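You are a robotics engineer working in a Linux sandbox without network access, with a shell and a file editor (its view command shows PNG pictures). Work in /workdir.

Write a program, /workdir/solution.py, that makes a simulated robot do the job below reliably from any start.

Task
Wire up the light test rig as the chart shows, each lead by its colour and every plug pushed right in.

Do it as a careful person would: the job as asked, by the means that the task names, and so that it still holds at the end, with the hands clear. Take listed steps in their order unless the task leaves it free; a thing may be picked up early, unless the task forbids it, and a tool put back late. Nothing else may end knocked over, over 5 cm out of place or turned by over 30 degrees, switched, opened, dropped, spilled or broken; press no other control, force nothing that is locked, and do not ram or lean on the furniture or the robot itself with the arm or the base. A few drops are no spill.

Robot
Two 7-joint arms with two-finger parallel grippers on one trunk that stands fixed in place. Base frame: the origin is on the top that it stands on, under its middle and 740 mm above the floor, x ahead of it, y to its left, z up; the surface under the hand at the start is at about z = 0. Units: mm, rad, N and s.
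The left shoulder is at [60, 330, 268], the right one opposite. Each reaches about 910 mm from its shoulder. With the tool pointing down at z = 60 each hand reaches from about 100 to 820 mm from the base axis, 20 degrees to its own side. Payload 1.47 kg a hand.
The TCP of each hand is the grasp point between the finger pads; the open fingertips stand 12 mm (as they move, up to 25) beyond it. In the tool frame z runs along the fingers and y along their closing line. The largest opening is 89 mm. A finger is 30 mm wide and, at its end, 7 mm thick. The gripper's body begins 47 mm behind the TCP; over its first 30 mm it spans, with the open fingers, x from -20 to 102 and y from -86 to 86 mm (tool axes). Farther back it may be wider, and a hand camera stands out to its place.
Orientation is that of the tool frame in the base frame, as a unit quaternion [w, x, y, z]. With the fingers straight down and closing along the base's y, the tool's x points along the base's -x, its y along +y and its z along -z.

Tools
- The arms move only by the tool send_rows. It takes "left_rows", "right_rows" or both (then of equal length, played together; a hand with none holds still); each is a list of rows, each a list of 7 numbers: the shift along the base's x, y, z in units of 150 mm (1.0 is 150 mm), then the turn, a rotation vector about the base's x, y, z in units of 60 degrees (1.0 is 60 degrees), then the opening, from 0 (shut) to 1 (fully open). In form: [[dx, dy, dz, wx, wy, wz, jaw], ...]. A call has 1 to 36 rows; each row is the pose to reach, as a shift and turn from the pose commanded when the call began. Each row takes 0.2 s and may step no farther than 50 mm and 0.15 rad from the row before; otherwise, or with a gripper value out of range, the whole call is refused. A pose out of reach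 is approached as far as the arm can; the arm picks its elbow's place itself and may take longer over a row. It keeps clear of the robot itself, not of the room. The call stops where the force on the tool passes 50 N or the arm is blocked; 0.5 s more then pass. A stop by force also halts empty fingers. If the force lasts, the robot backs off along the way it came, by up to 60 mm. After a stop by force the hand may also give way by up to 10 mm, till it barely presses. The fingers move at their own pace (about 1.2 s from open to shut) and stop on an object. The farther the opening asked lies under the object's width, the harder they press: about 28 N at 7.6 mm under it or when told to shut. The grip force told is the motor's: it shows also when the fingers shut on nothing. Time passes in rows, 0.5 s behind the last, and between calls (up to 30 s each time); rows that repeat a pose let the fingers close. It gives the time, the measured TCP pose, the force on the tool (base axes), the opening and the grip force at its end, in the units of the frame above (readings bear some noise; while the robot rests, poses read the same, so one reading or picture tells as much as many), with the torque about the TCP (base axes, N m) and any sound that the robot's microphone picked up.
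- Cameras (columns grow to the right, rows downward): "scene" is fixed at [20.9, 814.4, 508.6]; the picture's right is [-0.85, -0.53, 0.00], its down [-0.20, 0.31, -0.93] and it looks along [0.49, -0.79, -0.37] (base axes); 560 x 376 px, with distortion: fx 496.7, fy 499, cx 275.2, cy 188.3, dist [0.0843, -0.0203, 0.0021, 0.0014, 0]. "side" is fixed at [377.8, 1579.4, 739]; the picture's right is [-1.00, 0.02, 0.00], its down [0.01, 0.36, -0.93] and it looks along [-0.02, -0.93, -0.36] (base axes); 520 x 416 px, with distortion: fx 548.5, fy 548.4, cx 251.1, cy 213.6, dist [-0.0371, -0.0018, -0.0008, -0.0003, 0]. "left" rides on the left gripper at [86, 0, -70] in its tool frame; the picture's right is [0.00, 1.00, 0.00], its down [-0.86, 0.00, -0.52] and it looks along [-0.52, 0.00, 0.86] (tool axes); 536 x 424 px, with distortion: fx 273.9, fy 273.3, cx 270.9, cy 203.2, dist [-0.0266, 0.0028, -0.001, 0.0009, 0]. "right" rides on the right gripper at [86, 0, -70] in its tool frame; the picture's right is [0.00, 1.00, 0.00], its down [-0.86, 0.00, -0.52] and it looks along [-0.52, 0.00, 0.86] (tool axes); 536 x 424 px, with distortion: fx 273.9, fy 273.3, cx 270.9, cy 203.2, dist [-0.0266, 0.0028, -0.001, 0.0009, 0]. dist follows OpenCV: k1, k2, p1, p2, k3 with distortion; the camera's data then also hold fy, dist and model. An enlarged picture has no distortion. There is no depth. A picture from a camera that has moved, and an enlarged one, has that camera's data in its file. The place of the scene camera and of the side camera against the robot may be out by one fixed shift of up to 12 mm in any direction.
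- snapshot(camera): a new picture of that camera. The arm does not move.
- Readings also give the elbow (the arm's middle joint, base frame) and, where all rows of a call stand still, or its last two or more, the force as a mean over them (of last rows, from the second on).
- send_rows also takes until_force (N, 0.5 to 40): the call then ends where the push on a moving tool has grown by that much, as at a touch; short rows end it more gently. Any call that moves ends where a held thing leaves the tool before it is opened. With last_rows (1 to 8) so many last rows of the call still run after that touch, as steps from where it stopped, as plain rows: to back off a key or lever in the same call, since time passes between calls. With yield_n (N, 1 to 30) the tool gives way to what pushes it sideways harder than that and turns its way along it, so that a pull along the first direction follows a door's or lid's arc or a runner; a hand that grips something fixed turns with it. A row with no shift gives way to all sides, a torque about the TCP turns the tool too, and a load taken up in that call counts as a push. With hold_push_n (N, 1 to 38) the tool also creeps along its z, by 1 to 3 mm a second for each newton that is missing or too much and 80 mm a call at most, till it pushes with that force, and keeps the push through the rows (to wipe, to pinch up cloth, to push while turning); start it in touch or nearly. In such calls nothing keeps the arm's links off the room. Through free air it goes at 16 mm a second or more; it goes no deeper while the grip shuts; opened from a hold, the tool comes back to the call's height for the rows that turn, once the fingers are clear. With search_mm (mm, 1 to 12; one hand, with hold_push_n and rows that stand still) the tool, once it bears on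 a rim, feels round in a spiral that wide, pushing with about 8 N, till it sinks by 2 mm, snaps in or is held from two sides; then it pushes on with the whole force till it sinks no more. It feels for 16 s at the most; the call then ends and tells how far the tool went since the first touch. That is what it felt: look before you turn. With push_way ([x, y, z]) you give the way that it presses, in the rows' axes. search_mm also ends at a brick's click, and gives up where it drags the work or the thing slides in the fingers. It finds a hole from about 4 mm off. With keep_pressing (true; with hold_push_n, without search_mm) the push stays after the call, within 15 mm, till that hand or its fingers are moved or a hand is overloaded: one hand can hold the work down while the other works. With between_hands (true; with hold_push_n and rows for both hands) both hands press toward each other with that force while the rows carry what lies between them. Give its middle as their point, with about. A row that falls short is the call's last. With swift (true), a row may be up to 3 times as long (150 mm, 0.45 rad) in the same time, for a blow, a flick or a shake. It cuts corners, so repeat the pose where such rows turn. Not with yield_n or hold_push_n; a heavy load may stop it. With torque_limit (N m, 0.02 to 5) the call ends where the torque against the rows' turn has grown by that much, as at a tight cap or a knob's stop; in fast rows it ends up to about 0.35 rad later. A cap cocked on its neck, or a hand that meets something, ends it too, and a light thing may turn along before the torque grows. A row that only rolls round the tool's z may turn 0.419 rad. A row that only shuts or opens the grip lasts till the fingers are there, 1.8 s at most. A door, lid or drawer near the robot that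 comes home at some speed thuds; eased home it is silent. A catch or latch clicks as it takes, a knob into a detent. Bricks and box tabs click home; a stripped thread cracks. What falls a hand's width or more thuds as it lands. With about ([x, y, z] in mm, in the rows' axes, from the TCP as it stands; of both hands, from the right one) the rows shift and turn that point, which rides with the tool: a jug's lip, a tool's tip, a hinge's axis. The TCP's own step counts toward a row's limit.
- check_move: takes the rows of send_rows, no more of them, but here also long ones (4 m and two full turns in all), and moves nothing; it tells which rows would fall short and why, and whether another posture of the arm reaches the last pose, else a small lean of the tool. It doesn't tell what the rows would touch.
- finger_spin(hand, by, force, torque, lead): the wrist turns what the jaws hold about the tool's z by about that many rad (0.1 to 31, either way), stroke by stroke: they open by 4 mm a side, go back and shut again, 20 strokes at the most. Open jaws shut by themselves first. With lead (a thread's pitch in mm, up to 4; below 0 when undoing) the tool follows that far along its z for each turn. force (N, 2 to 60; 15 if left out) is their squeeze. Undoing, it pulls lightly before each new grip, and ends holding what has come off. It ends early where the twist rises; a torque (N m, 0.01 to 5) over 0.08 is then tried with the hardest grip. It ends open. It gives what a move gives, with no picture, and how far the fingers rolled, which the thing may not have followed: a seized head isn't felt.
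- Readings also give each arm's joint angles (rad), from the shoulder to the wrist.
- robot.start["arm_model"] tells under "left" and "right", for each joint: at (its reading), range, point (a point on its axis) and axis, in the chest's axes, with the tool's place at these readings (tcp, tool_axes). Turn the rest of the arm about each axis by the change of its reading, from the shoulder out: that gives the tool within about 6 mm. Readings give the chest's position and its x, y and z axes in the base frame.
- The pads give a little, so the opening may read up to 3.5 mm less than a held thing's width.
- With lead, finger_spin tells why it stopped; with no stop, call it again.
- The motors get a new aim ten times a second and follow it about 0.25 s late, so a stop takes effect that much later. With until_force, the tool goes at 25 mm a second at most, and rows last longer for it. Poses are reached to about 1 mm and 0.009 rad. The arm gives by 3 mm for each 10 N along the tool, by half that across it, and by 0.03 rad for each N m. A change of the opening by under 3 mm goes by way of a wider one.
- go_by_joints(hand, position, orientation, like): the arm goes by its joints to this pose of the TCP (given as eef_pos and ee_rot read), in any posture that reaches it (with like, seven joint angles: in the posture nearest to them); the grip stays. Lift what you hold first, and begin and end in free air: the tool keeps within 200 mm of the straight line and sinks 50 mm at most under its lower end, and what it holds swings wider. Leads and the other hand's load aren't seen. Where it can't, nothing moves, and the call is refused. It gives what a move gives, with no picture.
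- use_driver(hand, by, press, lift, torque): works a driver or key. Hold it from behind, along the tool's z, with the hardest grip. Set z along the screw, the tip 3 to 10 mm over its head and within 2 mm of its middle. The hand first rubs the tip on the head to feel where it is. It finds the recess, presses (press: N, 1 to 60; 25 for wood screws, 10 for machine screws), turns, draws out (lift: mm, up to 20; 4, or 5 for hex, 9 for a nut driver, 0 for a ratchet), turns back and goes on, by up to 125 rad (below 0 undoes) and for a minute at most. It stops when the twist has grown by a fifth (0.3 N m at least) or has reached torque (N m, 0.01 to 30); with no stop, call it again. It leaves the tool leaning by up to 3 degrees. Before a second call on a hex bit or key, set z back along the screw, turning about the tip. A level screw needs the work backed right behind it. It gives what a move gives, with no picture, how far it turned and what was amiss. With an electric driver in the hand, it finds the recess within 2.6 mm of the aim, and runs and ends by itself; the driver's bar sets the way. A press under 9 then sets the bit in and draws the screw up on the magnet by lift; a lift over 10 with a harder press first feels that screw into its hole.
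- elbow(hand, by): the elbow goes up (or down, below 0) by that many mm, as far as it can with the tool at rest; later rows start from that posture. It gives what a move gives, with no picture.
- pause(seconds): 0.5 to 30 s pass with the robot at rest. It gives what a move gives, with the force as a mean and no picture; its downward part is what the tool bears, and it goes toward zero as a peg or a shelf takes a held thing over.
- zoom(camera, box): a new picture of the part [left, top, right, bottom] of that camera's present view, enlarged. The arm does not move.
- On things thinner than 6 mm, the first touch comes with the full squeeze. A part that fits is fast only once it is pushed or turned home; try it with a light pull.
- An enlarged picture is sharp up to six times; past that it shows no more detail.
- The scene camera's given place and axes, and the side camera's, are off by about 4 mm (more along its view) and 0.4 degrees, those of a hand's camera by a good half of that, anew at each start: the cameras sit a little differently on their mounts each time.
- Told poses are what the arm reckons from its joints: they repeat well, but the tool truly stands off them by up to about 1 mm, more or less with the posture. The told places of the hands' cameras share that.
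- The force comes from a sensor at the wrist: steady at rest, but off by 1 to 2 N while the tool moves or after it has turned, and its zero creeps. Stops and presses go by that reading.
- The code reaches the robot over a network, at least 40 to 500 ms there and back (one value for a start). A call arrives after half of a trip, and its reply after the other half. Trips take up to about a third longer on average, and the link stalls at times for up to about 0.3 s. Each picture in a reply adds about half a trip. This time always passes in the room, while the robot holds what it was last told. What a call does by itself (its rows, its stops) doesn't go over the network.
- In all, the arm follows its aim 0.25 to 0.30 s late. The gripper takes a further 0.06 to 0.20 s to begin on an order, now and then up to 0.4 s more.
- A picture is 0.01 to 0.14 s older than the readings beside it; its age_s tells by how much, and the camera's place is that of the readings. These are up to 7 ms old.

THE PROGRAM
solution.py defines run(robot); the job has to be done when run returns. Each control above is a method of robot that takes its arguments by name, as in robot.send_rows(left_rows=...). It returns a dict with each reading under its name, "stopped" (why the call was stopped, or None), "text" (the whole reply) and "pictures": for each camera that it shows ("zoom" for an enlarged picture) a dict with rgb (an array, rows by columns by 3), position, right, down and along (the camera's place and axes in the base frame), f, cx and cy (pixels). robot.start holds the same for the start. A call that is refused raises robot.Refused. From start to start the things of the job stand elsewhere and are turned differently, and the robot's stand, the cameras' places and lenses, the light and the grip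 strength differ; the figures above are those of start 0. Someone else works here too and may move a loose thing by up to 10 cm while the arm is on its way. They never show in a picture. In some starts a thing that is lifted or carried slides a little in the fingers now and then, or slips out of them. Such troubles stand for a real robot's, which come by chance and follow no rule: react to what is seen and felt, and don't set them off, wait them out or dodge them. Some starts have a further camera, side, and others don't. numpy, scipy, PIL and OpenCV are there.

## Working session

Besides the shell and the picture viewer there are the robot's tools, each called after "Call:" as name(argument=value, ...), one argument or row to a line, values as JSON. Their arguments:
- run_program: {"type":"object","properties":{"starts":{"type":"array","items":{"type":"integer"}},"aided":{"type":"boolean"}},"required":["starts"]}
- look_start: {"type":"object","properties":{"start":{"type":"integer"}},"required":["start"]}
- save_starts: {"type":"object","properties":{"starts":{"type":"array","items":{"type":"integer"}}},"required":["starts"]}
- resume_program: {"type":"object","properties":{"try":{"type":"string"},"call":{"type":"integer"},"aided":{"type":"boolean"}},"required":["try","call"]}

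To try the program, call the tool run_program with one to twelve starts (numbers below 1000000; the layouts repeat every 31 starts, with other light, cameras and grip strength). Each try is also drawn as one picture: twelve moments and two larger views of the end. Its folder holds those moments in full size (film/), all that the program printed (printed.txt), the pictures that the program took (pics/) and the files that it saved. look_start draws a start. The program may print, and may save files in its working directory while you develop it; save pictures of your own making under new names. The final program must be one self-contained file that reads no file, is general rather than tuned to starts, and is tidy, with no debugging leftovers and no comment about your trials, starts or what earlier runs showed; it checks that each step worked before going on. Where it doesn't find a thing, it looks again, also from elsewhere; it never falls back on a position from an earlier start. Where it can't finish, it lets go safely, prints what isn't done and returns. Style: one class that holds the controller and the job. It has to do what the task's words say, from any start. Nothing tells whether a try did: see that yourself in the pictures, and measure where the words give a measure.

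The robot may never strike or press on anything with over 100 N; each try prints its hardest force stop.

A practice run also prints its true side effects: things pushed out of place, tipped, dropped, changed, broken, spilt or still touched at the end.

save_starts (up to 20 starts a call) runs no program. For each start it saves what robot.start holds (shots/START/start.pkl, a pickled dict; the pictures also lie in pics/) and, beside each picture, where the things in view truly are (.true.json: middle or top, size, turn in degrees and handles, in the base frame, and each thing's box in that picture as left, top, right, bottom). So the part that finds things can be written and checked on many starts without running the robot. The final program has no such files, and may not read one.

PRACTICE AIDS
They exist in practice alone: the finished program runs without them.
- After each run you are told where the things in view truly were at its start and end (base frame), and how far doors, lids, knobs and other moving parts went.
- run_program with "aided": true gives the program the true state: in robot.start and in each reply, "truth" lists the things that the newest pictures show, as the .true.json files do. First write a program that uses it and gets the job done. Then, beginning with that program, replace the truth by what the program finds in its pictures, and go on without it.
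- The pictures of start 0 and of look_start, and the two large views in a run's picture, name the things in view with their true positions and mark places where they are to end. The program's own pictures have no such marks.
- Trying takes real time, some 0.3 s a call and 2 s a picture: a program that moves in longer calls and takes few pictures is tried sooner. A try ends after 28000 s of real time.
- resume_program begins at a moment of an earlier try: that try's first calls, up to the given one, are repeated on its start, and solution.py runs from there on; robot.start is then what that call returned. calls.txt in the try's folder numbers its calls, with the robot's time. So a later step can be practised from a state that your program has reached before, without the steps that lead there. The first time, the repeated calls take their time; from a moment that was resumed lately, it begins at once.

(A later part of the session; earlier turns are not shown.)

View /workdir/tmp/a.png

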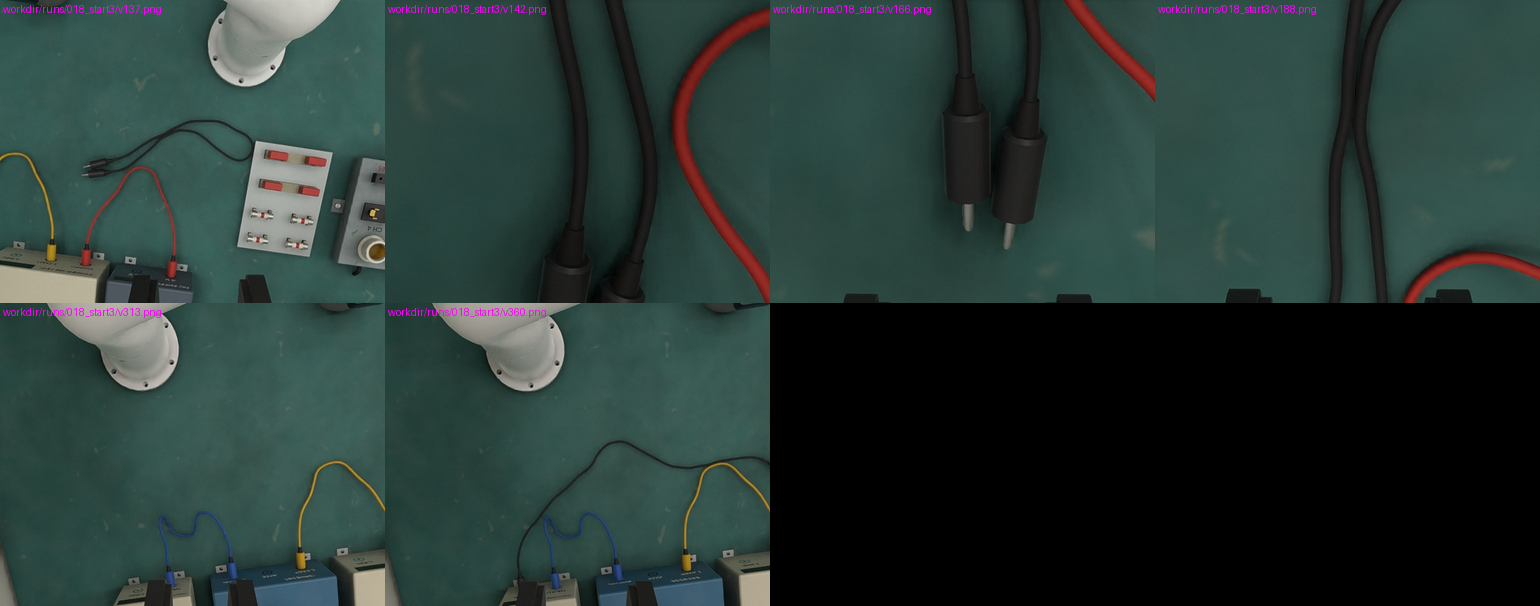

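```bash
cd /workdir && wc -l dev/p*.py dev/hooks.py && cat dev/p1.py
```

```text
  409 dev/p1.py
  117 dev/p2.py
  239 dev/p3.py
  492 dev/p4.py
   61 dev/hooks.py
 1318 total
"""Wire up the light test rig as its chart shows.

The hands look down on the bench to find the row of instruments, read the chart and locate the
sockets. Each plug is then pinched by its barrel, lined up by the hand's camera and pushed in
until it snaps and sits flush. A plug that cannot be pinched where it lies is first laid in the clear.

A pose is [x, y, z, yaw, tilt, roll] (mm, degrees) of the grip point between the fingertips. Yaw is
where a held plug points, tilt swings the fingers toward its pin, roll turns the hand about its axis.
"""
import itertools
import re
from types import SimpleNamespace as Item

import cv2
import numpy as np
from scipy import ndimage, signal
from scipy.sparse.csgraph import dijkstra
from scipy.spatial import cKDTree
from scipy.spatial.transform import Rotation

HANDS = ("left", "right")
MOST_STEPS = 60
AHEAD, LEFT, UP = np.eye(3)
DOWN = np.diag([-1.0, 1.0, -1.0])

# Joint angles of a raised arm: overlooking the bench, and ready to come down with the elbow on top or to either side.
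PARK = np.array([0.12, -0.07, 0.0, 0.93, 0.15, 2.58, -2.76])
READY = np.array([[0.0, -0.1, 0.0, 1.1, 0.0, 2.14, 0.0], [-0.9, -0.25, 0.9, 1.1, 0.0, 2.14, 0.0],
                  [0.9, -0.25, -0.9, 1.1, 0.0, 2.14, 0.0]])
FLANGE, REACH, RAISED = 266.0, 715.0, 480.0

# The gripper and how it holds a plug; the edges are those of an open fingertip, in the tool frame.
FULL_OPEN, PINCH_OPEN = 88.8, 25.0
GRIP_DEPTH, TIP_BEYOND_GRIP, BARREL_BEYOND_GRIP = 19.5, 5.5, 7.0
TILT, HOVER, PUSH_FORCES = 6.0, 100.0, (18.0, 21.0, 24.0)
ROLLS, SOCKET_ROLLS = (0, 5, -5, 10, -10, 15, -15), (0, -12, 12, -24, 24)
LAYING_GRIPS, LAYING_TURNS = (BARREL_BEYOND_GRIP, -6.0, -16.0), (0, 45, -45, 90, -90)
FINGERTIP_EDGES = (((11.3, 44.7, 11.6), (-11.0, 44.7, 11.6)), ((15.3, 45.9, 10.3), (15.3, 50.5, 10.3)),
                   ((-14.4, 44.7, 7.0), (-14.4, 44.7, -20.0)), ((16.5, 51.1, 7.0), (16.5, 51.1, -2.0)))

# The rig and its plugs; depths count from the instruments' fronts.
BOX_HEIGHT, BRACKET_DEPTH, CRAMPED = 104.0, 18.0, 56.0
SPHERE_SOCKET, SPHERE_DEPTH, SPHERE_HEIGHT, SPHERE_RADIUS = 6, 143.0, 255.0, 130.0
CHART_DEPTH, CHART_LEAN = 140.0, 20.0
DOTS_DEPTH, DOTS_HEIGHT, DOTS_FROM_FIRST_SOCKET, DOT_RADIUS = 203.0, 283.0, 93.0, 7.5
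TRAY_BEYOND_FIRST_SOCKET, LOOP_REACH, SHORT_LEAD = 62.0, 220.0, 400.0
SOCKETS, SOCKET_HEIGHT, RING_RADII = 10, 42.0, (6.25, 9.08)
BARREL_RADIUS, BARREL_HALF, CHAMFER, CABLE_RADIUS = 6.9, 14.0, 1.2, 2.0
RIMS = ((14.0, 6.9), (14.0, 6.9), (-12.8, 6.9), (-14.0, 5.8), (-14.0, 4.2))
PLUG_SPACING = (26.0, 10.0)
PIN_LENGTH = {"red": 9.5, "yellow": 9.5, "blue": 14.0, "black": 14.0}

# Colours as (log red/green, log blue/green).
COLOURS = tuple(PIN_LENGTH)
TINTS = {"bench": (-0.45, -0.06), "red": (1.0, -0.07), "yellow": (0.22, -1.15), "blue": (-0.48, 0.55),
         "black": (-0.03, 0.0)}
THIN_TINTS = {"red": (0.45, -0.07), "yellow": (0.05, -0.6)}


class WiringJob:
    """The arms' controller, the vision and the job itself."""

    class Setback(Exception):
        """A step did not work out; the job looks again and carries on from what it sees."""

    def __init__(self, robot):
        self.robot = robot
        self.state = robot.start
        self.aim = {hand: self.tool(hand) for hand in HANDS}
        self.opening = {hand: FULL_OPEN for hand in HANDS}
        self.arms = {hand: self.arm_model(robot.start, hand) for hand in HANDS}
        self.face = None
        self.sockets, self.wiring, self.tried = [], [], []
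        self.trail = {hand: [] for hand in HANDS}
        self.lens_shift = {hand: np.zeros(3) for hand in HANDS}
        self.cameras = {}
        self.heard, self.lifted, self.rounds = [], set(), dict.fromkeys(COLOURS, 0)
        self.bumps = self.idle = 0

    # ------------------------------------------------------------------ poses and kinematics

    @staticmethod
    def heading(yaw):
        return np.array([np.cos(np.radians(yaw)), np.sin(np.radians(yaw)), 0.0])

    @staticmethod
    def yaw_of(way):
        return np.degrees(np.arctan2(way[1], way[0]))

    def offsets(self, points, origin, yaw):
        """How far points lie from an origin along a yaw and across it."""
        return (points - origin) @ np.array([self.heading(yaw), self.heading(yaw + 90)]).T

    @staticmethod
    def wrap(angle):
        return (angle + 180.0) % 360.0 - 180.0

    @staticmethod
    def shifted(pose, shift):
        return np.r_[pose[:3] + shift, pose[3:]]

    @staticmethod
    def turned(pose, turn):
        return pose + [0, 0, 0, turn, 0, 0]

    def drawn_back(self, pose, distance):
        return self.shifted(pose, -distance * self.frame(pose)[1][:, 2])

    @staticmethod
    def frame(pose):
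        """The TCP and the tool's axes at a pose."""
        axes = Rotation.from_euler("ZXY", [pose[3], pose[5], -pose[4]], degrees=True).as_matrix() @ DOWN
        return pose[:3] - GRIP_DEPTH * axes[:, 2], axes

    @staticmethod
    def pose_of(tcp, axes):
        yaw, roll, pitch = Rotation.from_matrix(axes @ DOWN).as_euler("ZXY", degrees=True)
        return np.r_[tcp + GRIP_DEPTH * axes[:, 2], yaw, -pitch, roll]

    def tool(self, hand):
        """The measured TCP and tool axes."""
        axes = Rotation.from_quat(np.roll(self.state[hand + "_ee_rot"], -1)).as_matrix()
        return np.array(self.state[hand + "_eef_pos"], float), axes

    def pose(self, hand):
        return self.pose_of(*self.tool(hand))

    def joints(self, hand):
        return np.array(self.state[hand + "_joint angles"], float)

    @staticmethod
    def arm_model(start, hand):
        model, chest = start["arm_model"][hand], np.array(start["chest position"])
        axis = np.array(model["axis"], float)
        return Item(at=np.array(model["at"]), limits=np.array(model["range"]).T,
                    point=np.array(model["point"]) + chest, axis=axis / np.linalg.norm(axis, axis=1)[:, None],
                    tcp=np.array(model["tcp"]) + chest, tool_axes=np.array(model["tool_axes"]).T)

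    def forward(self, hand, joints):
        """The TCP, the tool's axes, and a point and the axis of each joint."""
        arm = self.arms[hand]
        turn, shift = np.eye(3), np.zeros(3)
        points, axes = np.empty((7, 3)), np.empty((7, 3))
        for k, spin in enumerate(arm.axis * (joints - arm.at)[:, None]):
            points[k], axes[k] = turn @ arm.point[k] + shift, turn @ arm.axis[k]
            turn = turn @ cv2.Rodrigues(spin)[0]
            shift = points[k] - turn @ arm.point[k]
        return turn @ arm.tcp + shift, turn @ arm.tool_axes, points, axes

    def inverse(self, hand, joints, pose):
        """The joints that reach a nearby pose with the least motion, as the arm does; None if none do."""
        goal, goal_axes = self.frame(pose)
        low, high = self.arms[hand].limits
        for _ in range(8):
            tcp, tool_axes, points, axes = self.forward(hand, joints)
            error = np.r_[(goal - tcp) / 1000, cv2.Rodrigues(goal_axes @ tool_axes.T)[0].ravel()]
            if np.abs(error).max() < 1e-3:
                return joints
            jacobian = np.vstack([np.cross(axes, tcp - points).T / 1000, axes.T])
            step = jacobian.T @ np.linalg.solve(jacobian @ jacobian.T + 1e-4 * np.eye(6), error)
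            joints = np.clip(joints + step, low, high)
        return None

    # ------------------------------------------------------------------ keeping clear of the room

    @staticmethod
    def hand_balls(tcp, axes, opening):
        """Balls (x, y, z, radius) that cover the hand above its fingertips."""
        half = [(x, opening / 2 + 9.5, z, 3) for x in (-12.5, 12.5) for z in (11, -15)]
        half += [(0, 43 + 0.43 * opening, -42 - 0.2 * opening, 10), (-12, 38, -59, 13), (12, 38, -59, 13),
                 (0, 18, -84, 36), (0, 12, -125, 38), (0, 0, -175, 42), (0, 42, -162, 12),
                 (-52, 15, -86, 5), (-52, 15, -114, 5), (93, 0, -82, 22), (0, 0, -240, 54)]
        balls = np.vstack([half, np.multiply(half, [1, -1, 1, 1])])
        return np.c_[tcp + balls[:, :3] @ axes.T, balls[:, 3]]

    def balls(self, hand, joints, opening):
        """Balls in the base frame that cover the hand and the wrist, and those that cover the arm."""
        tcp, tool_axes, points, axes = self.forward(hand, joints)
        elbow, wrist = points[3], points[5]
        back, outer = axes[4] * np.sign(axes[4] @ (elbow - wrist)), axes * np.sign(points[0][1])
        near = [(wrist, 50), (wrist + 46 * outer[5], 47), (wrist + 65 * back + 50 * outer[5], 47)]
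        arm = [(wrist + 125 * back + 20 * outer[5], 50), (wrist + 195 * back, 52), (points[2], 58), (elbow, 56),
               (elbow + 65 * outer[3], 56), (elbow - 90 * back + 55 * outer[3], 56), (elbow - 150 * back, 54)]
        near, arm = (np.array([[*centre, radius + 6 * self.bumps] for centre, radius in part]) for part in (near, arm))
        return np.vstack([self.hand_balls(tcp, tool_axes, opening), near]), arm

    def depth(self, points):
        """How far points lie behind the instruments' front faces."""
        return (points - self.face.point) @ self.face.inward

    def room_gap(self, balls):
        """The least gap between the balls and the mast, the instruments, the chart and the wall."""
        centres, (x, y, z, radius) = balls[:, :3], balls.T

        def outside(*sides):
            return np.linalg.norm(np.maximum(sides, 0), axis=0) + np.minimum(np.max(sides, axis=0), 0)

        gaps = [outside(np.hypot(x, y) - 54, z - 65), outside(abs(x) - 82, abs(y) - 26, z - 130),
                outside(x - 35 + 0.2 * z, abs(y) - 25)]
        if self.face is not None:
            depth, along = self.depth(centres), centres @ self.face.along
            beside = along - (self.sockets[SPHERE_SOCKET].point @ self.face.along if self.sockets else along)
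            gaps += [outside(-depth, z - BOX_HEIGHT), CHART_DEPTH + 0.3 * (z - BOX_HEIGHT) - depth, along - self.face.wall,
                     np.linalg.norm([depth - SPHERE_DEPTH, beside, z - SPHERE_HEIGHT], axis=0) - SPHERE_RADIUS]
        return np.min(np.min(gaps, axis=0) - radius)

    def fits(self, pose, opening):
        """Whether there is room for a hand at this pose."""
        return self.room_gap(self.hand_balls(*self.frame(pose), opening)) > 3

    def gap(self, hand, joints, opening, other):
        """The least gap between this arm and the room, the arms' columns and the other arm's balls."""
        near, arm = self.balls(hand, joints, opening)
        both = np.vstack([near, arm])
        columns = np.array([self.arms[h].point[0][:2] for h in HANDS])
        to_columns = np.linalg.norm(near[:, None, :2] - columns, axis=2).min(axis=1)
        to_columns = np.hypot(to_columns, np.maximum(near[:, 2] - 280, 0)) - 62 - near[:, 3]
        to_other = np.linalg.norm(both[:, None, :3] - other[:, :3], axis=2) - both[:, 3:] - other[:, 3]
        return min(self.room_gap(both), to_columns.min(), to_other.min())

    def other_balls(self, hand):
        other = HANDS[1 - HANDS.index(hand)]
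        return np.vstack([*self.balls(other, self.joints(other), self.opening[other]), [*self.arms[other].point[0], 82]])

    @staticmethod
    def steps(start, waypoints, pace=44.0):
        """Poses one row apart along straight legs; the steps shorten near the table."""
        poses = [np.asarray(start, float)]
        for goal in waypoints:
            begin, leg = poses[-1], goal - poses[-1]
            shares = np.linspace(0, 1, 41)
            stride = np.minimum(pace, 12 + 0.35 * np.maximum(begin[2] + shares[1:] * leg[2], 0))
            rate = np.maximum(np.linalg.norm(leg[:3]) / stride, (np.linalg.norm(leg[3:]) + 0.4 * abs(leg[4])) / 8.0)
            rows = np.r_[0, np.cumsum(rate + 1e-6) / 40]
            marks = np.linspace(0, rows[-1], int(np.ceil(rows[-1])) + 1)[1:]
            poses += [begin + share * leg for share in np.interp(marks, rows, shares)]
        return poses[1:]

    def rehearse(self, hand, start, joints, waypoints, opening, caution):
        """Play a path through the arm's model, with wider margins for more caution.
        Gives its cost and end, or None if it is not safe."""
        other, (low, high) = self.other_balls(hand), self.arms[hand].limits
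        gaps, cost = [self.gap(hand, joints, opening, other)], 0.0
        least_room = min(0.02 + 0.08 * caution, np.minimum(joints - low, high - joints).min() - 0.01)
        for pose in self.steps(start, waypoints):
            reached = self.inverse(hand, joints, pose)
            if reached is None:
                return None
            room, swing = np.minimum(reached - low, high - reached).min(), np.abs(reached - joints).max()
            gaps.append(self.gap(hand, reached, opening, other))
            if room < least_room or swing > 0.8 - 0.3 * caution or gaps[-1] < min(1.5 + 1.5 * caution, gaps[0] - 1):
                return None
            cost += 1 + 10 * max(swing - 0.25, 0) + 10 * max(0.2 - room, 0) + 0.2 * max(20 - gaps[-1], 0)
            joints = reached
        if min(gaps) < min(7 + 7 * caution, gaps[0] - 2, gaps[-1] - 2):
            return None
        return Item(ready=None, start=start, waypoints=list(waypoints), end=waypoints[-1], joints=joints, cost=cost)

    def detours(self, hand, begin, end):
        """Sets of waypoints between two poses, the plainest first. A long, low way arches over the leads."""
        middle = (begin + end) / 2
        outward = (middle[:3] - self.arms[hand].point[0]) * [1, 1, 0]
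        if middle[2] > 140 or np.linalg.norm(end[:3] - begin[:3]) < 160:
            yield []
        middle[2] = max(middle[2], 140)
        for shift in (-30 * AHEAD, 70 * outward / np.linalg.norm(outward), -90 * AHEAD):
            yield [self.shifted(middle, shift)]
        yield [self.shifted(pose, [-70, 0, 20]) for pose in (begin, end)]

    def route(self, hand, goals, opening, after=None, lead_in=(), allowed=None, direct=False):
        """A safe path through lead_in and on through goals, or None if there is none. It begins where the hand is,
        or where the route `after` ends."""
        start, joints = (self.pose(hand), self.joints(hand)) if after is None else (after.end, after.joints)
        shoulder = self.arms[hand].point[0]
        if not all(self.fits(goal, opening) and np.linalg.norm(self.drawn_back(goal, FLANGE)[:3] - shoulder) < REACH
                   for goal in goals):
            return None
        begin = lead_in[-1] if len(lead_in) else start
        turn = self.wrap(goals[0][3] - begin[3])
        for turn in [turn] if abs(turn) < 145 else [turn, turn - np.copysign(360, turn)]:
            ahead = [self.turned(goal, begin[3] + turn - goals[0][3]) for goal in goals]
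            for via in [[]] if direct else self.detours(hand, begin, ahead[0]):
                waypoints = [*lead_in, *via, *ahead]
                if allowed is None or all(allowed(pose) for pose in self.steps(start, waypoints)):
                    path = self.rehearse(hand, start, joints, waypoints, opening, caution=after is not None)
                    if path is not None:
                        return path
        return None

    def ready_postures(self, hand, pose):
        """Raised postures in line with a pose, from which the arm can come down to it."""
        arm = self.arms[hand]
        way, sense = self.drawn_back(pose, FLANGE)[:3] - arm.point[0], arm.axis[0][2]
        bearing = np.arctan2(way[1], way[0])
        roll = np.radians(self.wrap(180 - sense * (pose[3] - np.degrees(bearing))))
        for posture, roll in itertools.product(READY, [roll] if abs(roll) < 2.6 else np.copysign(2.6, [roll, -roll])):
            joints = posture + [sense * bearing, 0, 0, 0, 0, 0, roll]
            yield Item(joints=joints, end=self.pose_of(*self.forward(hand, joints)[:2]))

    def can_swing(self, hand, start, end):
        """Whether there is room to turn the joints evenly from one posture to another."""
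        other = self.other_balls(hand)
        postures = np.linspace(start, end, int(np.abs(end - start).max() / 0.15) + 2)
        gaps = [self.gap(hand, joints, FULL_OPEN, other) for joints in postures]
        return min(gaps) > min(15, gaps[0] - 2)

    def descents(self, hand, goals, opening):
        """The ways for a raised arm to swing to a ready posture and come down through goals."""
        for ready in self.ready_postures(hand, goals[0]):
            path = self.route(hand, goals, opening, ready)
            if path and self.can_swing(hand, self.joints(hand), ready.joints):
                path.ready = ready.joints
                yield path

    # ------------------------------------------------------------------ moving

    def rows_to(self, hand, poses):
        tcp, axes = self.aim[hand]
        return [np.r_[(goal - tcp) / 150, Rotation.from_matrix(goal_axes @ axes.T).as_rotvec(degrees=True) / 60,
                      self.opening[hand] / FULL_OPEN].tolist() for goal, goal_axes in map(self.frame, poses)]

    def send(self, hand, poses, **options):
        """Play poses as rows and keep track of the commanded pose. Gives why it stopped, or None."""
        for first in range(0, len(poses), 36):
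            part = poses[first:first + 36]
            self.state = self.robot.send_rows(**{hand + "_rows": self.rows_to(hand, part)}, **options)
            self.aim[hand] = self.frame(part[-1])
            self.heard += re.findall("snap|pop", self.state["text"].partition("heard:")[2].partition("\n")[0])
            self.bumps += "blocked" in (self.state["stopped"] or "")
            short = np.linalg.norm(self.tool(hand)[0] - self.aim[hand][0]) > 8
            if self.state["stopped"] or short or "hold_push_n" in options:
                self.aim[hand] = self.tool(hand)
                return self.state["stopped"] or ("the arm fell short" if short else None)
        return None

    def move(self, hand, start, waypoints, pace, **options):
        """Go through waypoints whose yaw counts on from that of start, a pose near the present one."""
        aim = self.pose_of(*self.aim[hand])
        aim[3] = start[3] + self.wrap(aim[3] - start[3])
        poses = self.steps(aim, waypoints, pace)
        stop = self.send(hand, poses, **options)
        misses = [np.linalg.norm(pose[:3] - self.pose(hand)[:3]) for pose in poses]
        self.trail[hand] += [aim, *poses[:np.argmin(misses) if stop else -1]]
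        return stop

    def nudge(self, hand, pose, pace=20.0, **options):
        """A short straight move."""
        return self.move(hand, pose, [pose], pace, **options)

    def follow(self, hand, path, pace=44.0, legs=None):
        """Follow a path, or so many of its legs."""
        if path is None:
            raise self.Setback(f"no safe way for the {hand} arm")
        if path.ready is not None:
            self.swing(hand, path.ready)
        stop = self.move(hand, path.start, path.waypoints[:legs], pace)
        if stop:
            raise self.Setback(stop)

    def approach(self, hand, goals, opening):
        """A way for an empty hand through goals: straight across if it is low and can, else after going up."""
        here = Item(end=self.pose(hand), joints=self.joints(hand))
        path = here.end[2] < RAISED and self.route(hand, goals, opening, here)
        if path:
            return path
        self.park(hand)
        return next(self.descents(hand, goals, opening), None)

    def go(self, hand, pose):
        self.follow(hand, self.approach(hand, [pose], self.opening[hand]))

    def set_opening(self, hand, opening):
        self.opening[hand] = opening
        self.send(hand, [self.pose_of(*self.aim[hand])])

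    def swing(self, hand, joints):
        """Go to a posture by the joints, in free air."""
        tcp, axes = self.forward(hand, joints)[:2]
        if np.abs(joints - self.joints(hand)).max() < 0.2 and np.linalg.norm(tcp - self.tool(hand)[0]) < 5:
            return
        if not self.can_swing(hand, self.joints(hand), joints):
            raise self.Setback(f"no room to swing the {hand} arm")
        self.state = self.robot.go_by_joints(hand=hand, position=tcp.tolist(), like=joints.tolist(),
                                             orientation=np.roll(Rotation.from_matrix(axes).as_quat(), 1).tolist())
        self.aim[hand], self.trail[hand] = self.tool(hand) if self.state["stopped"] else (tcp, axes), []
        if self.state["stopped"]:
            raise self.Setback(self.state["stopped"])

    def retrace(self, hand):
        """Take an empty hand back up the way that it came down, keeping above the leads."""
        poses = np.array([self.pose(hand), *self.trail[hand][::-1]])
        poses[:, 2], poses[:, 3] = np.maximum(poses[:, 2], 70), np.unwrap(poses[:, 3], period=360)
        self.follow(hand, Item(ready=None, start=poses[0], waypoints=poses))

    def park(self, hand):
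        """Take an empty hand up to where it overlooks the bench."""
        pose, opening = self.pose(hand), self.opening[hand]
        if pose[2] < RAISED:
            lifts = [[self.drawn_back(pose, 50)], [self.shifted(pose, 50 * UP)]] if pose[2] < 70 else [[]]
            exits = [ready.end for ready in self.ready_postures(hand, pose)]
            exits += [self.shifted(pose, shift) for shift in ((-80, 0, 120), (0, 0, 120), (80, 0, 120))]
            paths = (self.route(hand, [end], opening, lead_in=lift) for lift in lifts for end in exits)
            path = next((path for path in paths if path and self.can_swing(hand, path.joints, PARK)), None)
            if path:
                self.follow(hand, path)
            else:
                self.retrace(hand)
        self.swing(hand, PARK)
```

```bash
cd /workdir && cat dev/p2.py dev/hooks.py dev/build.sh
```

```text
    # ------------------------------------------------------------------ pictures

    @staticmethod
    def project(view, points):
        x, y, z = np.moveaxis((points - view.position) @ view.axes, -1, 0)
        x, y = x / np.maximum(z, 1), y / np.maximum(z, 1)
        k1, k2, p1, p2, k3 = view.dist
        r2 = x * x + y * y
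        gain = 1 + r2 * (k1 + r2 * (k2 + r2 * k3)) + 2 * p1 * y + 2 * p2 * x
        return np.stack([x * gain + p2 * r2, y * gain + p1 * r2], axis=-1) * view.focal + view.centre

    @staticmethod
    def sample(image, pixels):
        """The image's values at a grid of pixels; NaN outside it."""
        return cv2.remap(image, pixels.astype(np.float32), None, cv2.INTER_LINEAR, borderValue=(np.nan,) * 3)

    def view_of(self, hand, picture):
        """A hand camera's picture as log intensities, with the camera's corrected place."""
        dist = picture.get("dist")
        return Item(image=np.log(picture["rgb"].astype(np.float32) + 4),
                    position=picture["position"] + self.tool(hand)[1] @ self.lens_shift[hand],
                    axes=np.array([picture[name] for name in ("right", "down", "along")]).T,
                    focal=np.array([picture["f"], picture.get("fy") or picture["f"]]),
                    centre=np.array([picture["cx"], picture["cy"]]), dist=np.zeros(5) if dist is None else dist)

    def snapshot(self, hand):
        return self.view_of(hand, self.robot.snapshot(camera=hand)["pictures"][hand])

    def look(self, hand, points, margin=0.0):
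        """An enlarged picture of the points and what lies within margin of them."""
        camera, (tcp, axes) = self.cameras[hand], self.tool(hand)
        spokes = margin * np.vstack([camera.axes.T[:2], -camera.axes.T[:2]])
        pixels = self.project(camera, (((np.atleast_2d(points) - tcp) @ axes)[:, None] + spokes).reshape(-1, 3))
        size = np.array(camera.image.shape[1::-1])
        low, high = np.clip(pixels.min(axis=0), 0, size), np.clip(pixels.max(axis=0), 0, size)
        half = size * np.clip(np.max((high - low) / size), 1 / 6, 1) / 2
        middle = np.clip((low + high) / 2, half, size - half)
        reply = self.robot.zoom(camera=hand, box=np.rint(np.r_[middle - half, middle + half]).astype(int).tolist())
        return self.view_of(hand, reply["pictures"]["zoom"])

    def trace(self, view, lines):
        """The middle and the normal of each piece of these polylines, in a picture."""
        begins = self.project(view, np.vstack([line[:-1] for line in lines]))
        run = self.project(view, np.vstack([line[1:] for line in lines])) - begins
        return begins + run / 2, run[:, ::-1] * [1, -1] / (np.linalg.norm(run, axis=1, keepdims=True) + 1e-9)

    def fit(self, view, image, model, spread, knee):
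        """Vary a model's parameters about zero until the lines that it draws lie on edges in the image.
        Gives them and the share of the lines that was found; an edge whose slope is knee counts half."""
        trials = np.random.default_rng(0).normal(size=(500, len(spread)))
        trials[0] = 0
        results = []
        for best in trials[:14]:
            for scale in 0.6 * 0.45 ** np.arange(5):
                pixels, normals = self.trace(view, model(best * spread))
                slopes = np.array([((self.trace(view, model((best + step) * spread))[0] - pixels) * normals).sum(1)
                                   for step in scale * np.eye(len(spread))])
                sway = np.linalg.norm(slopes, axis=0).max()
                offsets = np.arange(-int(3 * sway) - 6, int(3 * sway) + 7)
                profiles = np.atleast_3d(self.sample(image, pixels[:, None] + offsets[:, None] * normals[:, None]))
                edges = np.linalg.norm(ndimage.gaussian_filter1d(profiles, 1.2, axis=1, order=1), axis=2)
                edges = ndimage.gaussian_filter1d(np.nan_to_num(edges / (edges + knee)), 0.6 + sway / 10)
                places = np.stack(np.broadcast_arrays(trials @ slopes - offsets[0], np.arange(len(pixels))), -1)
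                tried = best + scale * trials
                scores = np.nan_to_num(self.sample(edges, places)).mean(axis=1) * np.exp(-0.01 * (tried ** 2).sum(1))
                best = tried[scores.argmax()]
            results.append((best * spread, scores.max()))
        return max(results, key=lambda result: result[1])

    @staticmethod
    def shading(view):
        """A picture's intensities on a scale that keeps the grain of its dark parts small."""
        return np.log(cv2.GaussianBlur(np.exp(view.image), (0, 0), 0.8) + 15)

    @staticmethod
    def circles(image, radii):
        """How well edges follow circles of these radii (pixels) about each pixel, up to 1."""
        smooth = ndimage.gaussian_filter(image, (1.0, 1.0, 0))
        edges = np.nan_to_num(((np.gradient(smooth, axis=1) + 1j * np.gradient(smooth, axis=0)) ** 2).sum(axis=2))
        span = np.arange(-int(max(radii)) - 3, int(max(radii)) + 4)
        offset = span + 1j * span[:, None]
        weight = sum(np.exp(-(abs(offset) - radius) ** 2 / 2) for radius in radii)
        kernel = weight / weight.sum() * np.exp(-2j * np.angle(offset))
        return signal.fftconvolve(edges / (abs(edges) + 0.03 ** 2), kernel, mode="same").real

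    @staticmethod
    def peaks(score, size, least):
        """The row and column of each local maximum over least, the best first."""
        found = np.argwhere((score == ndimage.maximum_filter(score, size)) & (score > least))
        return [tuple(place) for place in found[np.argsort(-score[tuple(found.T)])]]

    @staticmethod
    def arc(centre, first, second, radius, begin=0.0, end=360.0):
        angles = np.radians(np.linspace(begin, end, int(abs(end - begin) / 10) + 1))[:, None]
        return centre + radius * (np.cos(angles) * first + np.sin(angles) * second)

    def calibrate(self, hand):
        """Find how far the camera sits from its told place, from where it shows the open fingertips."""
        lines = [np.linspace(begin, end, 9) * [1, side, 1] for side in (1, -1) for begin, end in FINGERTIP_EDGES]
        shifts, self.lens_shift[hand] = [], np.zeros(3)
        for nod in (0.7, 0.35, 1.0, 0.0):
            self.swing(hand, PARK - [0, 0, 0, 0, 0, nod, 0])
            camera, (tcp, axes) = self.snapshot(hand), self.tool(hand)
            camera.position, camera.axes = (camera.position - tcp) @ axes, axes.T @ camera.axes
            brightness = camera.image.max(axis=2)
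            pads = self.sample(brightness, self.project(camera, np.array([[[0, 45, -8], [0, -45, -8]]]))).max()
            shift, found = self.fit(camera, np.clip(brightness - pads, 0, 0.9),
                                    lambda shift: [line - shift for line in lines], [2.5, 2.5, 2.5], 0.05)
            self.note("lens", hand, nod, shift, found)
            shifts += [shift] if found > 0.55 else []
            if len(shifts) == 2:
                break
        self.lens_shift[hand] = np.mean(shifts or [np.zeros(3)], axis=0)
        camera.position += self.lens_shift[hand]
        self.cameras[hand] = camera
        self.park(hand)



import json as _json, time as _time, sys as _sys
np.set_printoptions(precision=2, suppress=True, linewidth=200)
def _fmt(x):
    if isinstance(x, (tuple, list)): return '(' + ' '.join(_fmt(v) for v in x) + ')'
    if isinstance(x, np.ndarray): return '[' + ' '.join(f'{v:.1f}' if abs(v) > 0.2 else f'{v:.2f}' for v in x.ravel()) + ']'
    if isinstance(x, (float, np.floating)): return f'{x:.2f}'
    return str(x)
class Spy:
    def __init__(s, robot):
        s._r = robot; s.start = robot.start; s.Refused = robot.Refused; s.n = 0; s.job = None
        s.log = open('log.txt', 'w'); s.meta = open('meta.jsonl', 'w'); s.t0 = _time.time(); s.truth = None; s.seen = set()
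    def say(s, *a): print(*a, file=s.log, flush=True)
    def __getattr__(s, name):
        def call(**kw):
            names = []; f = _sys._getframe(1)
            while f and f.f_code.co_name != 'work':
                if f.f_code.co_name not in ('send', 'move', 'follow', 'step', 'look', 'nudge', 'go', 'plug_in', 'attempt', 'carry_out', 'handle_a_lead', 'study_rig', '<genexpr>'): names.append(f.f_code.co_name)
                f = f.f_back
            who = '<'.join(names[:3])
            r = getattr(s._r, name)(**kw); s.n += 1
            if name in ('zoom', 'snapshot'):
                p = list(r['pictures'].values())[0]; cam = kw['camera']
                cv2.imwrite(f'v{s.n:03d}.png', p['rgb'][..., ::-1]); s.pic = s.n
                m = {k: (v.tolist() if isinstance(v, np.ndarray) else v) for k, v in p.items() if k != 'rgb'}
                m.update(n=s.n, cam=cam, who=who, truth=r.get('truth'), lens=s.job.lens_shift[cam].tolist(), state={k: v for k, v in s.job.state.items() if k.startswith(('left_', 'right_'))})
                print(_json.dumps(m), file=s.meta, flush=True)
                near = [(t['name'], t['centre'], t['yaw'], t['tilt']) for t in r.get('truth') or [] if t['name'].endswith(' plug') and np.linalg.norm(np.array(t['centre'][:2]) - s.job.pose(cam)[:2]) < 32]
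                s.say(f'#{s.n} {name} {cam} {who}', near or '')
            elif 'clock' in r:
                h = kw.get('hand') or ('left' if 'left_rows' in kw else 'right')
                ax = Rotation.from_quat(np.roll(r[h + '_ee_rot'], -1)).as_matrix()
                extra = [l[:110] for l in r['text'].split('chest axes')[1].split('\n')[1:] if l not in s.seen]; s.seen.update(l for l in extra if 'so far' in l)
                s.say(f"#{s.n} t={r['clock']:.1f} ({_time.time()-s.t0:.0f}) {h} {who} n={len(kw.get(h+'_rows', []))} {_fmt(WiringJob.pose_of(np.array(r[h+'_eef_pos']), ax))} F{_fmt(np.array(r[h+'_force']))} w{r[h+'_gripper_width']} q{_fmt(np.round(r[h+'_joint angles'],1)) if name != 'send_rows' or len(kw[h+'_rows']) > 5 else ''} {extra or ''}")
            else: s.say(f'#{s.n}', name, r['text'], [k for k in r])
            return r
        return call
class DevJob(WiringJob):
    def note(self, *what): self.robot.say('   *', *[_fmt(w) for w in what])
    def fit(self, view, image, model, spread, knee):
        best, found = super().fit(view, image, model, spread, knee)
        im = np.clip(np.exp(view.image) - 4, 0, 255); im = (255 * (im / 255) ** 0.75).astype(np.uint8)[..., ::-1].copy()
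        for line in model(best):
            for p in self.project(view, line): cv2.circle(im, tuple(int(x) for x in np.rint(p * 16)), 18, (255, 0, 255), -1, cv2.LINE_AA, 4)
        cv2.putText(im, f'{_fmt(best)} {found:.2f}', (5, 410), 0, 0.7, (0, 255, 255), 2)
        cv2.imwrite(f'f{self.robot.pic:03d}_{_sys._getframe(1).f_code.co_name}.jpg', im)
        return best, found
    def look(self, hand, points, margin=0.0):
        view = super().look(hand, points, margin)
        import pickle
        f = _sys._getframe(1)
        keep = {k: v for k, v in self.__dict__.items() if k not in ('robot', 'cameras', 'state')}
        pickle.dump((keep, {k: v for k, v in f.f_locals.items() if k in ('hand', 'hold', 'socket', 'plug', 'pose', 'corner', 'size', 'middle')}), open(f's{self.robot.pic:03d}.pkl', 'wb'))
        return view
    def step(self):
        if _time.time() - self.robot.t0 > LIMIT: self.note('TIME LIMIT'); return True
        return super().step()
LIMIT = 1400
def run(robot):
    spy = Spy(robot); spy.job = DevJob(spy); spy.job.work()
cd /workdir && cat dev/p1.py dev/p2.py dev/p3.py dev/p4.py dev/hooks.py > solution.py && python3 dev/lint.py solution.py
```

```bash
cd /workdir && cat dev/p3.py
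```

```text
    @staticmethod
    def at_height(view, point, height):
        """Where the line of sight through a point is at a given height."""
        return point + (view.position - point) * (height - point[2]) / (view.position[2] - point[2])

    @staticmethod
    def grid(origin, down, rows, across, columns):
        return origin + rows[:, None, None] * down + columns[:, None] * across

    def flatten(self, view, grid):
        return self.sample(view.image, self.project(view, grid))

    @staticmethod
    def tint_gap(image, tint):
        return np.linalg.norm(image[..., [0, 2]] - image[..., 1:2] - np.float32(tint), axis=-1)

    def balanced(self, image):
        """The image scaled so that the bench has its usual tint and a green level of zero."""
        bench = image[self.tint_gap(image, TINTS["bench"]) < 0.25]
        if len(bench) < 100:
            raise self.Setback("the bench is not in view")
        return image - np.median(bench, axis=0) + np.float32([TINTS["bench"][0], 0, TINTS["bench"][1]])

    def likeness(self, image):
        """How much each pixel of a balanced map of the bench (1 mm a pixel) has each colour, 0 to 1,
        and which pixels are merely bench beside a coloured thing, dark with its shadow."""
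        def vote(tint):
            return np.exp(-self.tint_gap(image, tint).astype(float) ** 2 / 0.06)

        votes = {name: vote(tint) + vote(THIN_TINTS.get(name, tint)) for name, tint in TINTS.items()}
        total = sum(votes.values())
        shares = {name: np.nan_to_num(votes[name] / total).astype(np.float32) for name in COLOURS}
        level = ndimage.gaussian_filter(np.nan_to_num(image.max(axis=2)), 0.7)
        neutral = shares.pop("black")
        dark = np.clip(3 * (ndimage.grey_closing(np.minimum(level, 0.1), 25) - level) - 0.7, 0, 1)
        coloured = sum(shares.values())
        beside = ndimage.maximum_filter(coloured, 9)
        shares["black"] = np.maximum(neutral * np.clip(1 - 4 * level, 0, 1) * (1 - beside), dark * (1 - coloured))
        shares["metal"] = neutral * np.clip(4 * level - 0.6, 0, 1)
        return shares, ndimage.maximum_filter(beside > 0.5, 5) & (votes["bench"] > total / 2)

    # ------------------------------------------------------------------ finding the rig

    def set_face(self, point, yaw, wall):
        self.face = Item(point=point, yaw=yaw, inward=self.heading(yaw), along=self.heading(yaw + 90), wall=wall)
        self.note("face", self.face.point, self.face.yaw, self.face.wall)

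    def find_face(self):
        """The line along which the bench ends at the instruments' fronts, and the wall that ends it on the right."""
        ground = self.grid(np.zeros(3), AHEAD, np.arange(200.0, 620, 2), LEFT, np.arange(-760.0, 460, 2))
        ends, seen = [], []
        for hand in HANDS:
            tint_gap = self.tint_gap(self.balanced(self.flatten(self.snapshot(hand), ground)), TINTS["bench"])
            bench = ndimage.grey_closing(~(tint_gap > 0.16), (15, 1))
            ends.append(ground[1:][bench[:-1] & ~bench[1:]])
            seen.append(ground[ndimage.binary_opening(tint_gap < 0.2, iterations=4)])
        ends, yaws, ranges = np.vstack(ends), np.arange(-15, 15.1, 0.25), np.arange(250.0, 600.0)
        votes = [np.histogram(ends @ self.heading(yaw), ranges)[0] for yaw in yaws]
        row, column = self.peaks(ndimage.gaussian_filter(np.array(votes, float), (1, 2)), 3, -1)[0]
        wall = np.min(np.vstack(seen) @ self.heading(yaws[row] + 90)) + 8
        self.set_face(ranges[column] * self.heading(yaws[row]), yaws[row], wall)

    def facing(self, distance, along, height, tilt):
        """A pose that looks at the rig from a distance in front of it."""
        point = self.face.point - distance * self.face.inward + along * self.face.along + height * UP
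        return np.r_[point, self.face.yaw, tilt, 0]

    def find_rings(self, view):
        """The centre and the clearness of each socket's ring in a picture of the instruments' fronts."""
        panel = self.grid(self.face.point, UP, SOCKET_HEIGHT + np.arange(-24, 24, 0.5),
                          self.face.along, view.position @ self.face.along + np.arange(-330, 330, 0.5))
        score = self.circles(self.flatten(view, panel), 2 * np.array(RING_RADII))
        return [Item(point=self.at_height(view, panel[place], SOCKET_HEIGHT), yaw=self.face.yaw, score=score[place])
                for place in self.peaks(score, 81, 0.45)]

    def distinct(self, finds, spacing):
        """The best of each group of finds that lie within a spacing, along and across their yaw."""
        kept = []
        for find in sorted(finds, key=lambda find: -find.score):
            if all(np.any(abs(self.offsets(find.point, other.point, other.yaw)) > spacing) for other in kept):
                kept.append(find)
        return kept

    def find_sockets(self):
        """The sockets, from left to right."""
        rings = []
        for along in (160, -190, 60, -90, 220, -240):
            self.go("left", self.facing(100, along, 230, 8))
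            rings = self.distinct(rings + self.find_rings(self.snapshot("left")), 30)
            if len(rings) >= SOCKETS:
                self.sockets = sorted(rings[:SOCKETS], key=lambda ring: -ring.point @ self.face.along)
                slope, distance = np.polyfit(*np.array([ring.point[1::-1] for ring in self.sockets]).T, 1)
                self.set_face(distance * AHEAD, -np.degrees(np.arctan(slope)), self.face.wall)
                self.note("sockets", *[(ring.point, ring.score) for ring in self.sockets], len(rings))
                return
        raise self.Setback("not all sockets were found")

    def read_dots(self, view, middle):
        """The colour of each of the chart's dots, from left to right; None for a socket that stays free."""
        slope = np.cos(np.radians(CHART_LEAN)) * UP + np.sin(np.radians(CHART_LEAN)) * self.face.inward
        image = self.flatten(view, self.grid(middle, slope, np.arange(-45, 45), -self.face.along, np.arange(-220, 220)))
        dots = self.peaks(self.circles(image, [DOT_RADIUS]), 21, 0.5)
        dots = sorted([dot for dot in dots if abs(dot[0] - dots[0][0]) < 8], key=lambda dot: dot[1])
        ink = ndimage.uniform_filter(np.nan_to_num(image - np.nanmedian(image, axis=(0, 1))), (5, 5, 1))
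        return [min(COLOURS, key=lambda name: self.tint_gap(ink[dot], TINTS[name])) if ink[dot].min() < -0.4 else None
                for dot in dots]

    def read_chart(self):
        """Give each socket the colour of the lead that the chart draws to it."""
        along = self.sockets[0].point @ self.face.along - DOTS_FROM_FIRST_SOCKET
        middle = self.facing(-DOTS_DEPTH, along, DOTS_HEIGHT, 0)[:3]
        for aside, height in ((0, 400), (60, 430), (30, 370)):
            self.go("left", self.facing(min(120, self.face.point[0] - 300), min(along, 160) - aside, height, 45))
            colours = self.read_dots(self.look("left", middle + np.outer([-210, 210], self.face.along)), middle)
            self.note("chart", colours)
            if len(colours) == SOCKETS and all(colours.count(colour) == 2 for colour in COLOURS):
                self.wiring = [Item(point=socket.point, number=number + 1, colour=colour, seated=False)
                               for number, (socket, colour) in enumerate(zip(self.sockets, colours)) if colour]
                return
        raise self.Setback("the chart could not be read")

    # ------------------------------------------------------------------ finding the leads

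    def on_open_bench(self, points):
        """Whether points lie on the part of the bench that the leads may use."""
        along, (x, y) = points @ self.face.along, np.moveaxis(points, -1, 0)[:2]
        tray = self.sockets[0].point @ self.face.along + TRAY_BEYOND_FIRST_SOCKET
        return ((self.depth(points) < -3) & (along < tray) & (along > self.face.wall)
                & (np.hypot(x - 10, y) > 85) & (np.hypot(x - 55, abs(y) - 330) > 75))

    def match_plug(self, shares, colour, place):
        """The score, place (row, column) and yaw of the plug that best explains the colour around a place."""
        def mean(image, lengths, widths):
            spots = centres[:, None, None] + turns[:, None] * np.add.outer(lengths, 1j * np.array(widths)).ravel()
            values = self.sample(image, np.stack([spots.imag, spots.real], -1).reshape(len(centres), -1, 2))
            return np.nan_to_num(values).reshape(spots.shape).mean(axis=2)

        own, dark = shares[colour], shares["black"] - 2 * shares["metal"]
        shifts, turns = np.arange(-7.5, 8, 1.5), np.exp(1j * np.radians(np.arange(0, 360, 5)))
        centres = np.add.outer(place[0] + shifts, 1j * (place[1] + shifts)).ravel()
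        length = np.linspace(-12, 12, 7)
        barrel = (np.min([mean(own, length, (width,)) for width in (-4.5, 0, 4.5)], axis=0)
                  - 0.25 * mean(own, (-18, 18), (-6.5, 6.5)) - 0.5 * mean(own, length, (-10, 10)))
        tail = (mean(dark, (-17, -19, -21), (-2, 0, 2)) - mean(dark, (17, 19, 21), (-2, 0, 2))
                + mean(own, (-28, -31, -34), (-1.5, 0, 1.5)) - mean(own, (28, 31, 34), (-1.5, 0, 1.5)))
        scores = barrel + 0.2 * tail
        centre, turn = np.unravel_index(scores.argmax(), scores.shape)
        return scores.max(), np.array([centres[centre].real, centres[centre].imag]), np.angle(turns[turn], deg=True)

    def find_leads(self, view, corner, size):
        """The loose plugs on a patch of the bench, and for each colour the points that its lead covers."""
        ground = self.grid(np.r_[corner[:2], BARREL_RADIUS], AHEAD, np.arange(size[0]), LEFT, np.arange(size[1]))
        shares, shadows = self.likeness(self.balanced(self.flatten(view, ground)))
        plugs, usable = [], self.on_open_bench(ground)
        for colour in COLOURS:
            for place in 9 * np.argwhere((ndimage.gaussian_filter(shares[colour], 4) * usable)[::9, ::9] > 0.45):
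                score, spot, yaw = self.match_plug(shares, colour, place)
                point = ground[0, 0] + np.r_[spot, 0]
                front = self.at_height(view, point, SOCKET_HEIGHT) + BARREL_HALF * self.face.inward
                seated = any(socket.seated and np.linalg.norm(front - socket.point) < 14 for socket in self.wiring)
                if score > 0.55 and abs(spot - place).max() < 7 and self.depth(point) < -6 and not seated:
                    plugs.append(Item(colour=colour, point=point, yaw=yaw, score=score))
        usable &= ~shadows & (self.depth(ground) < -BRACKET_DEPTH)
        covered = {colour: ground[::2, ::2][((shares[colour] > 0.5) & usable)[::2, ::2]] for colour in COLOURS}
        return Item(plugs=self.distinct(plugs, PLUG_SPACING), covered=covered)

    def survey_bench(self, turn):
        """What the raised hands see of the leads, each on its own side, with the arms turned inward by an angle."""
        plugs, covered = [], dict.fromkeys(COLOURS, np.empty((0, 3)))
        for hand, side in zip(HANDS, (1, -1)):
            self.swing(hand, PARK + [turn, 0, 0, 0, 0, 0, turn / 2])
            corner = np.array([50.0, min(-50 * side, 560 * side), 0])
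            size = np.array([self.face.point[0] - 30, 610, 0])
            view = self.look(hand, corner + size * [[0, 0, 0], [0, 1, 0], [1, 0, 0], [1, 1, 0]])
            half = self.find_leads(view, corner, size)
            plugs += [plug for plug in half.plugs if side * plug.point[1] > -20]
            covered = {colour: np.vstack([covered[colour], points[side * points[:, 1] > 0]])
                       for colour, points in half.covered.items()}
            self.park(hand)
        self.note("bench", *[(plug.colour, plug.point[:2], plug.yaw, plug.score) for plug in self.distinct(plugs, PLUG_SPACING)])
        return Item(plugs=self.distinct(plugs, PLUG_SPACING), covered=covered)

    # ------------------------------------------------------------------ close looks

    def outline(self, view, centre, axis):
        """The outline that a plug's barrel shows to a camera."""
        sight = view.position - centre
        side = np.cross(axis, sight) / np.linalg.norm(np.cross(axis, sight))
        top = np.cross(side, axis) * np.copysign(1, -sight @ axis)
        front, rear = (self.arc(centre + end * axis, np.sign(end) * top, side, BARREL_RADIUS, -90, 90)
                       for end in (BARREL_HALF, CHAMFER - BARREL_HALF))
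        return [front, rear, np.linspace(front[0], rear[0], 15), np.linspace(front[-1], rear[-1], 15)]

    def rims(self, centre, axis, side):
        """The upper part of each rim of a plug, as seen from behind."""
        top = np.cross(axis, side)
        return [self.arc(centre + along * axis, top, side, radius, -60, 60)
                for along, radius in RIMS]

    def refine_plug(self, view, plug):
        """A lying plug's place and yaw from its outline."""
        def model(change):
            return self.outline(view, plug.point + change[:3], self.heading(plug.yaw + change[3]))

        tints = cv2.GaussianBlur(view.image[..., [0, 2]] - view.image[..., 1:2], (0, 0), 1.0)
        knee = 0.12 * np.linalg.norm(np.subtract(TINTS[plug.colour], TINTS["bench"]))
        change, found = self.fit(view, tints, model, [1.5, 1.5, 1.0, 4.0], knee)
        self.note("refine", plug.colour, plug.point, plug.yaw, plug.score, change, found)
        point = self.at_height(view, plug.point + change[:3], BARREL_RADIUS)
        return Item(colour=plug.colour, point=point, yaw=plug.yaw + change[3], score=plug.score)

    def see_hold(self, hand, hold):
        """How the plug now lies in the fingers, given how it lay before."""
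        point, axes = self.pose(hand)[:3], self.tool(hand)[1]
        centre = point + axes @ hold.offset
        view = self.look(hand, centre, 22)
        sight = (centre - view.position) / np.linalg.norm(centre - view.position)
        ways = np.array([np.cross(sight, axes[:, 1]), axes[:, 1], sight])

        def model(change):
            return self.rims(centre + change[:3] @ ways, axes @ self.pin_way(hold.tilt + change[3]), axes[:, 1])

        change, found = self.fit(view, self.shading(view), model, [2.0, 0.6, 1.0, 5.0], 0.04)
        self.note("hold", hold.offset, change, found)
        return Item(offset=(centre + change[:3] @ ways - point) @ axes, tilt=hold.tilt + change[3], found=found)

    def see_socket(self, hand, socket):
        """A socket's centre as this hand's camera has it from close by."""
        view = self.look(hand, socket.point, 20)
        sight = (socket.point - view.position) / np.linalg.norm(socket.point - view.position)
        ways = np.array([self.face.along, UP, sight])

        def model(change):
            return [self.arc(socket.point + change @ ways, UP, self.face.along, radius) for radius in RING_RADII]

        change, found = self.fit(view, self.shading(view), model, [2.5, 2.5, 2.5], 0.04)
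        self.note("socket", socket.number, socket.point, socket.point + change @ ways, found)
        return self.at_height(view, socket.point + change @ ways, SOCKET_HEIGHT), found
```

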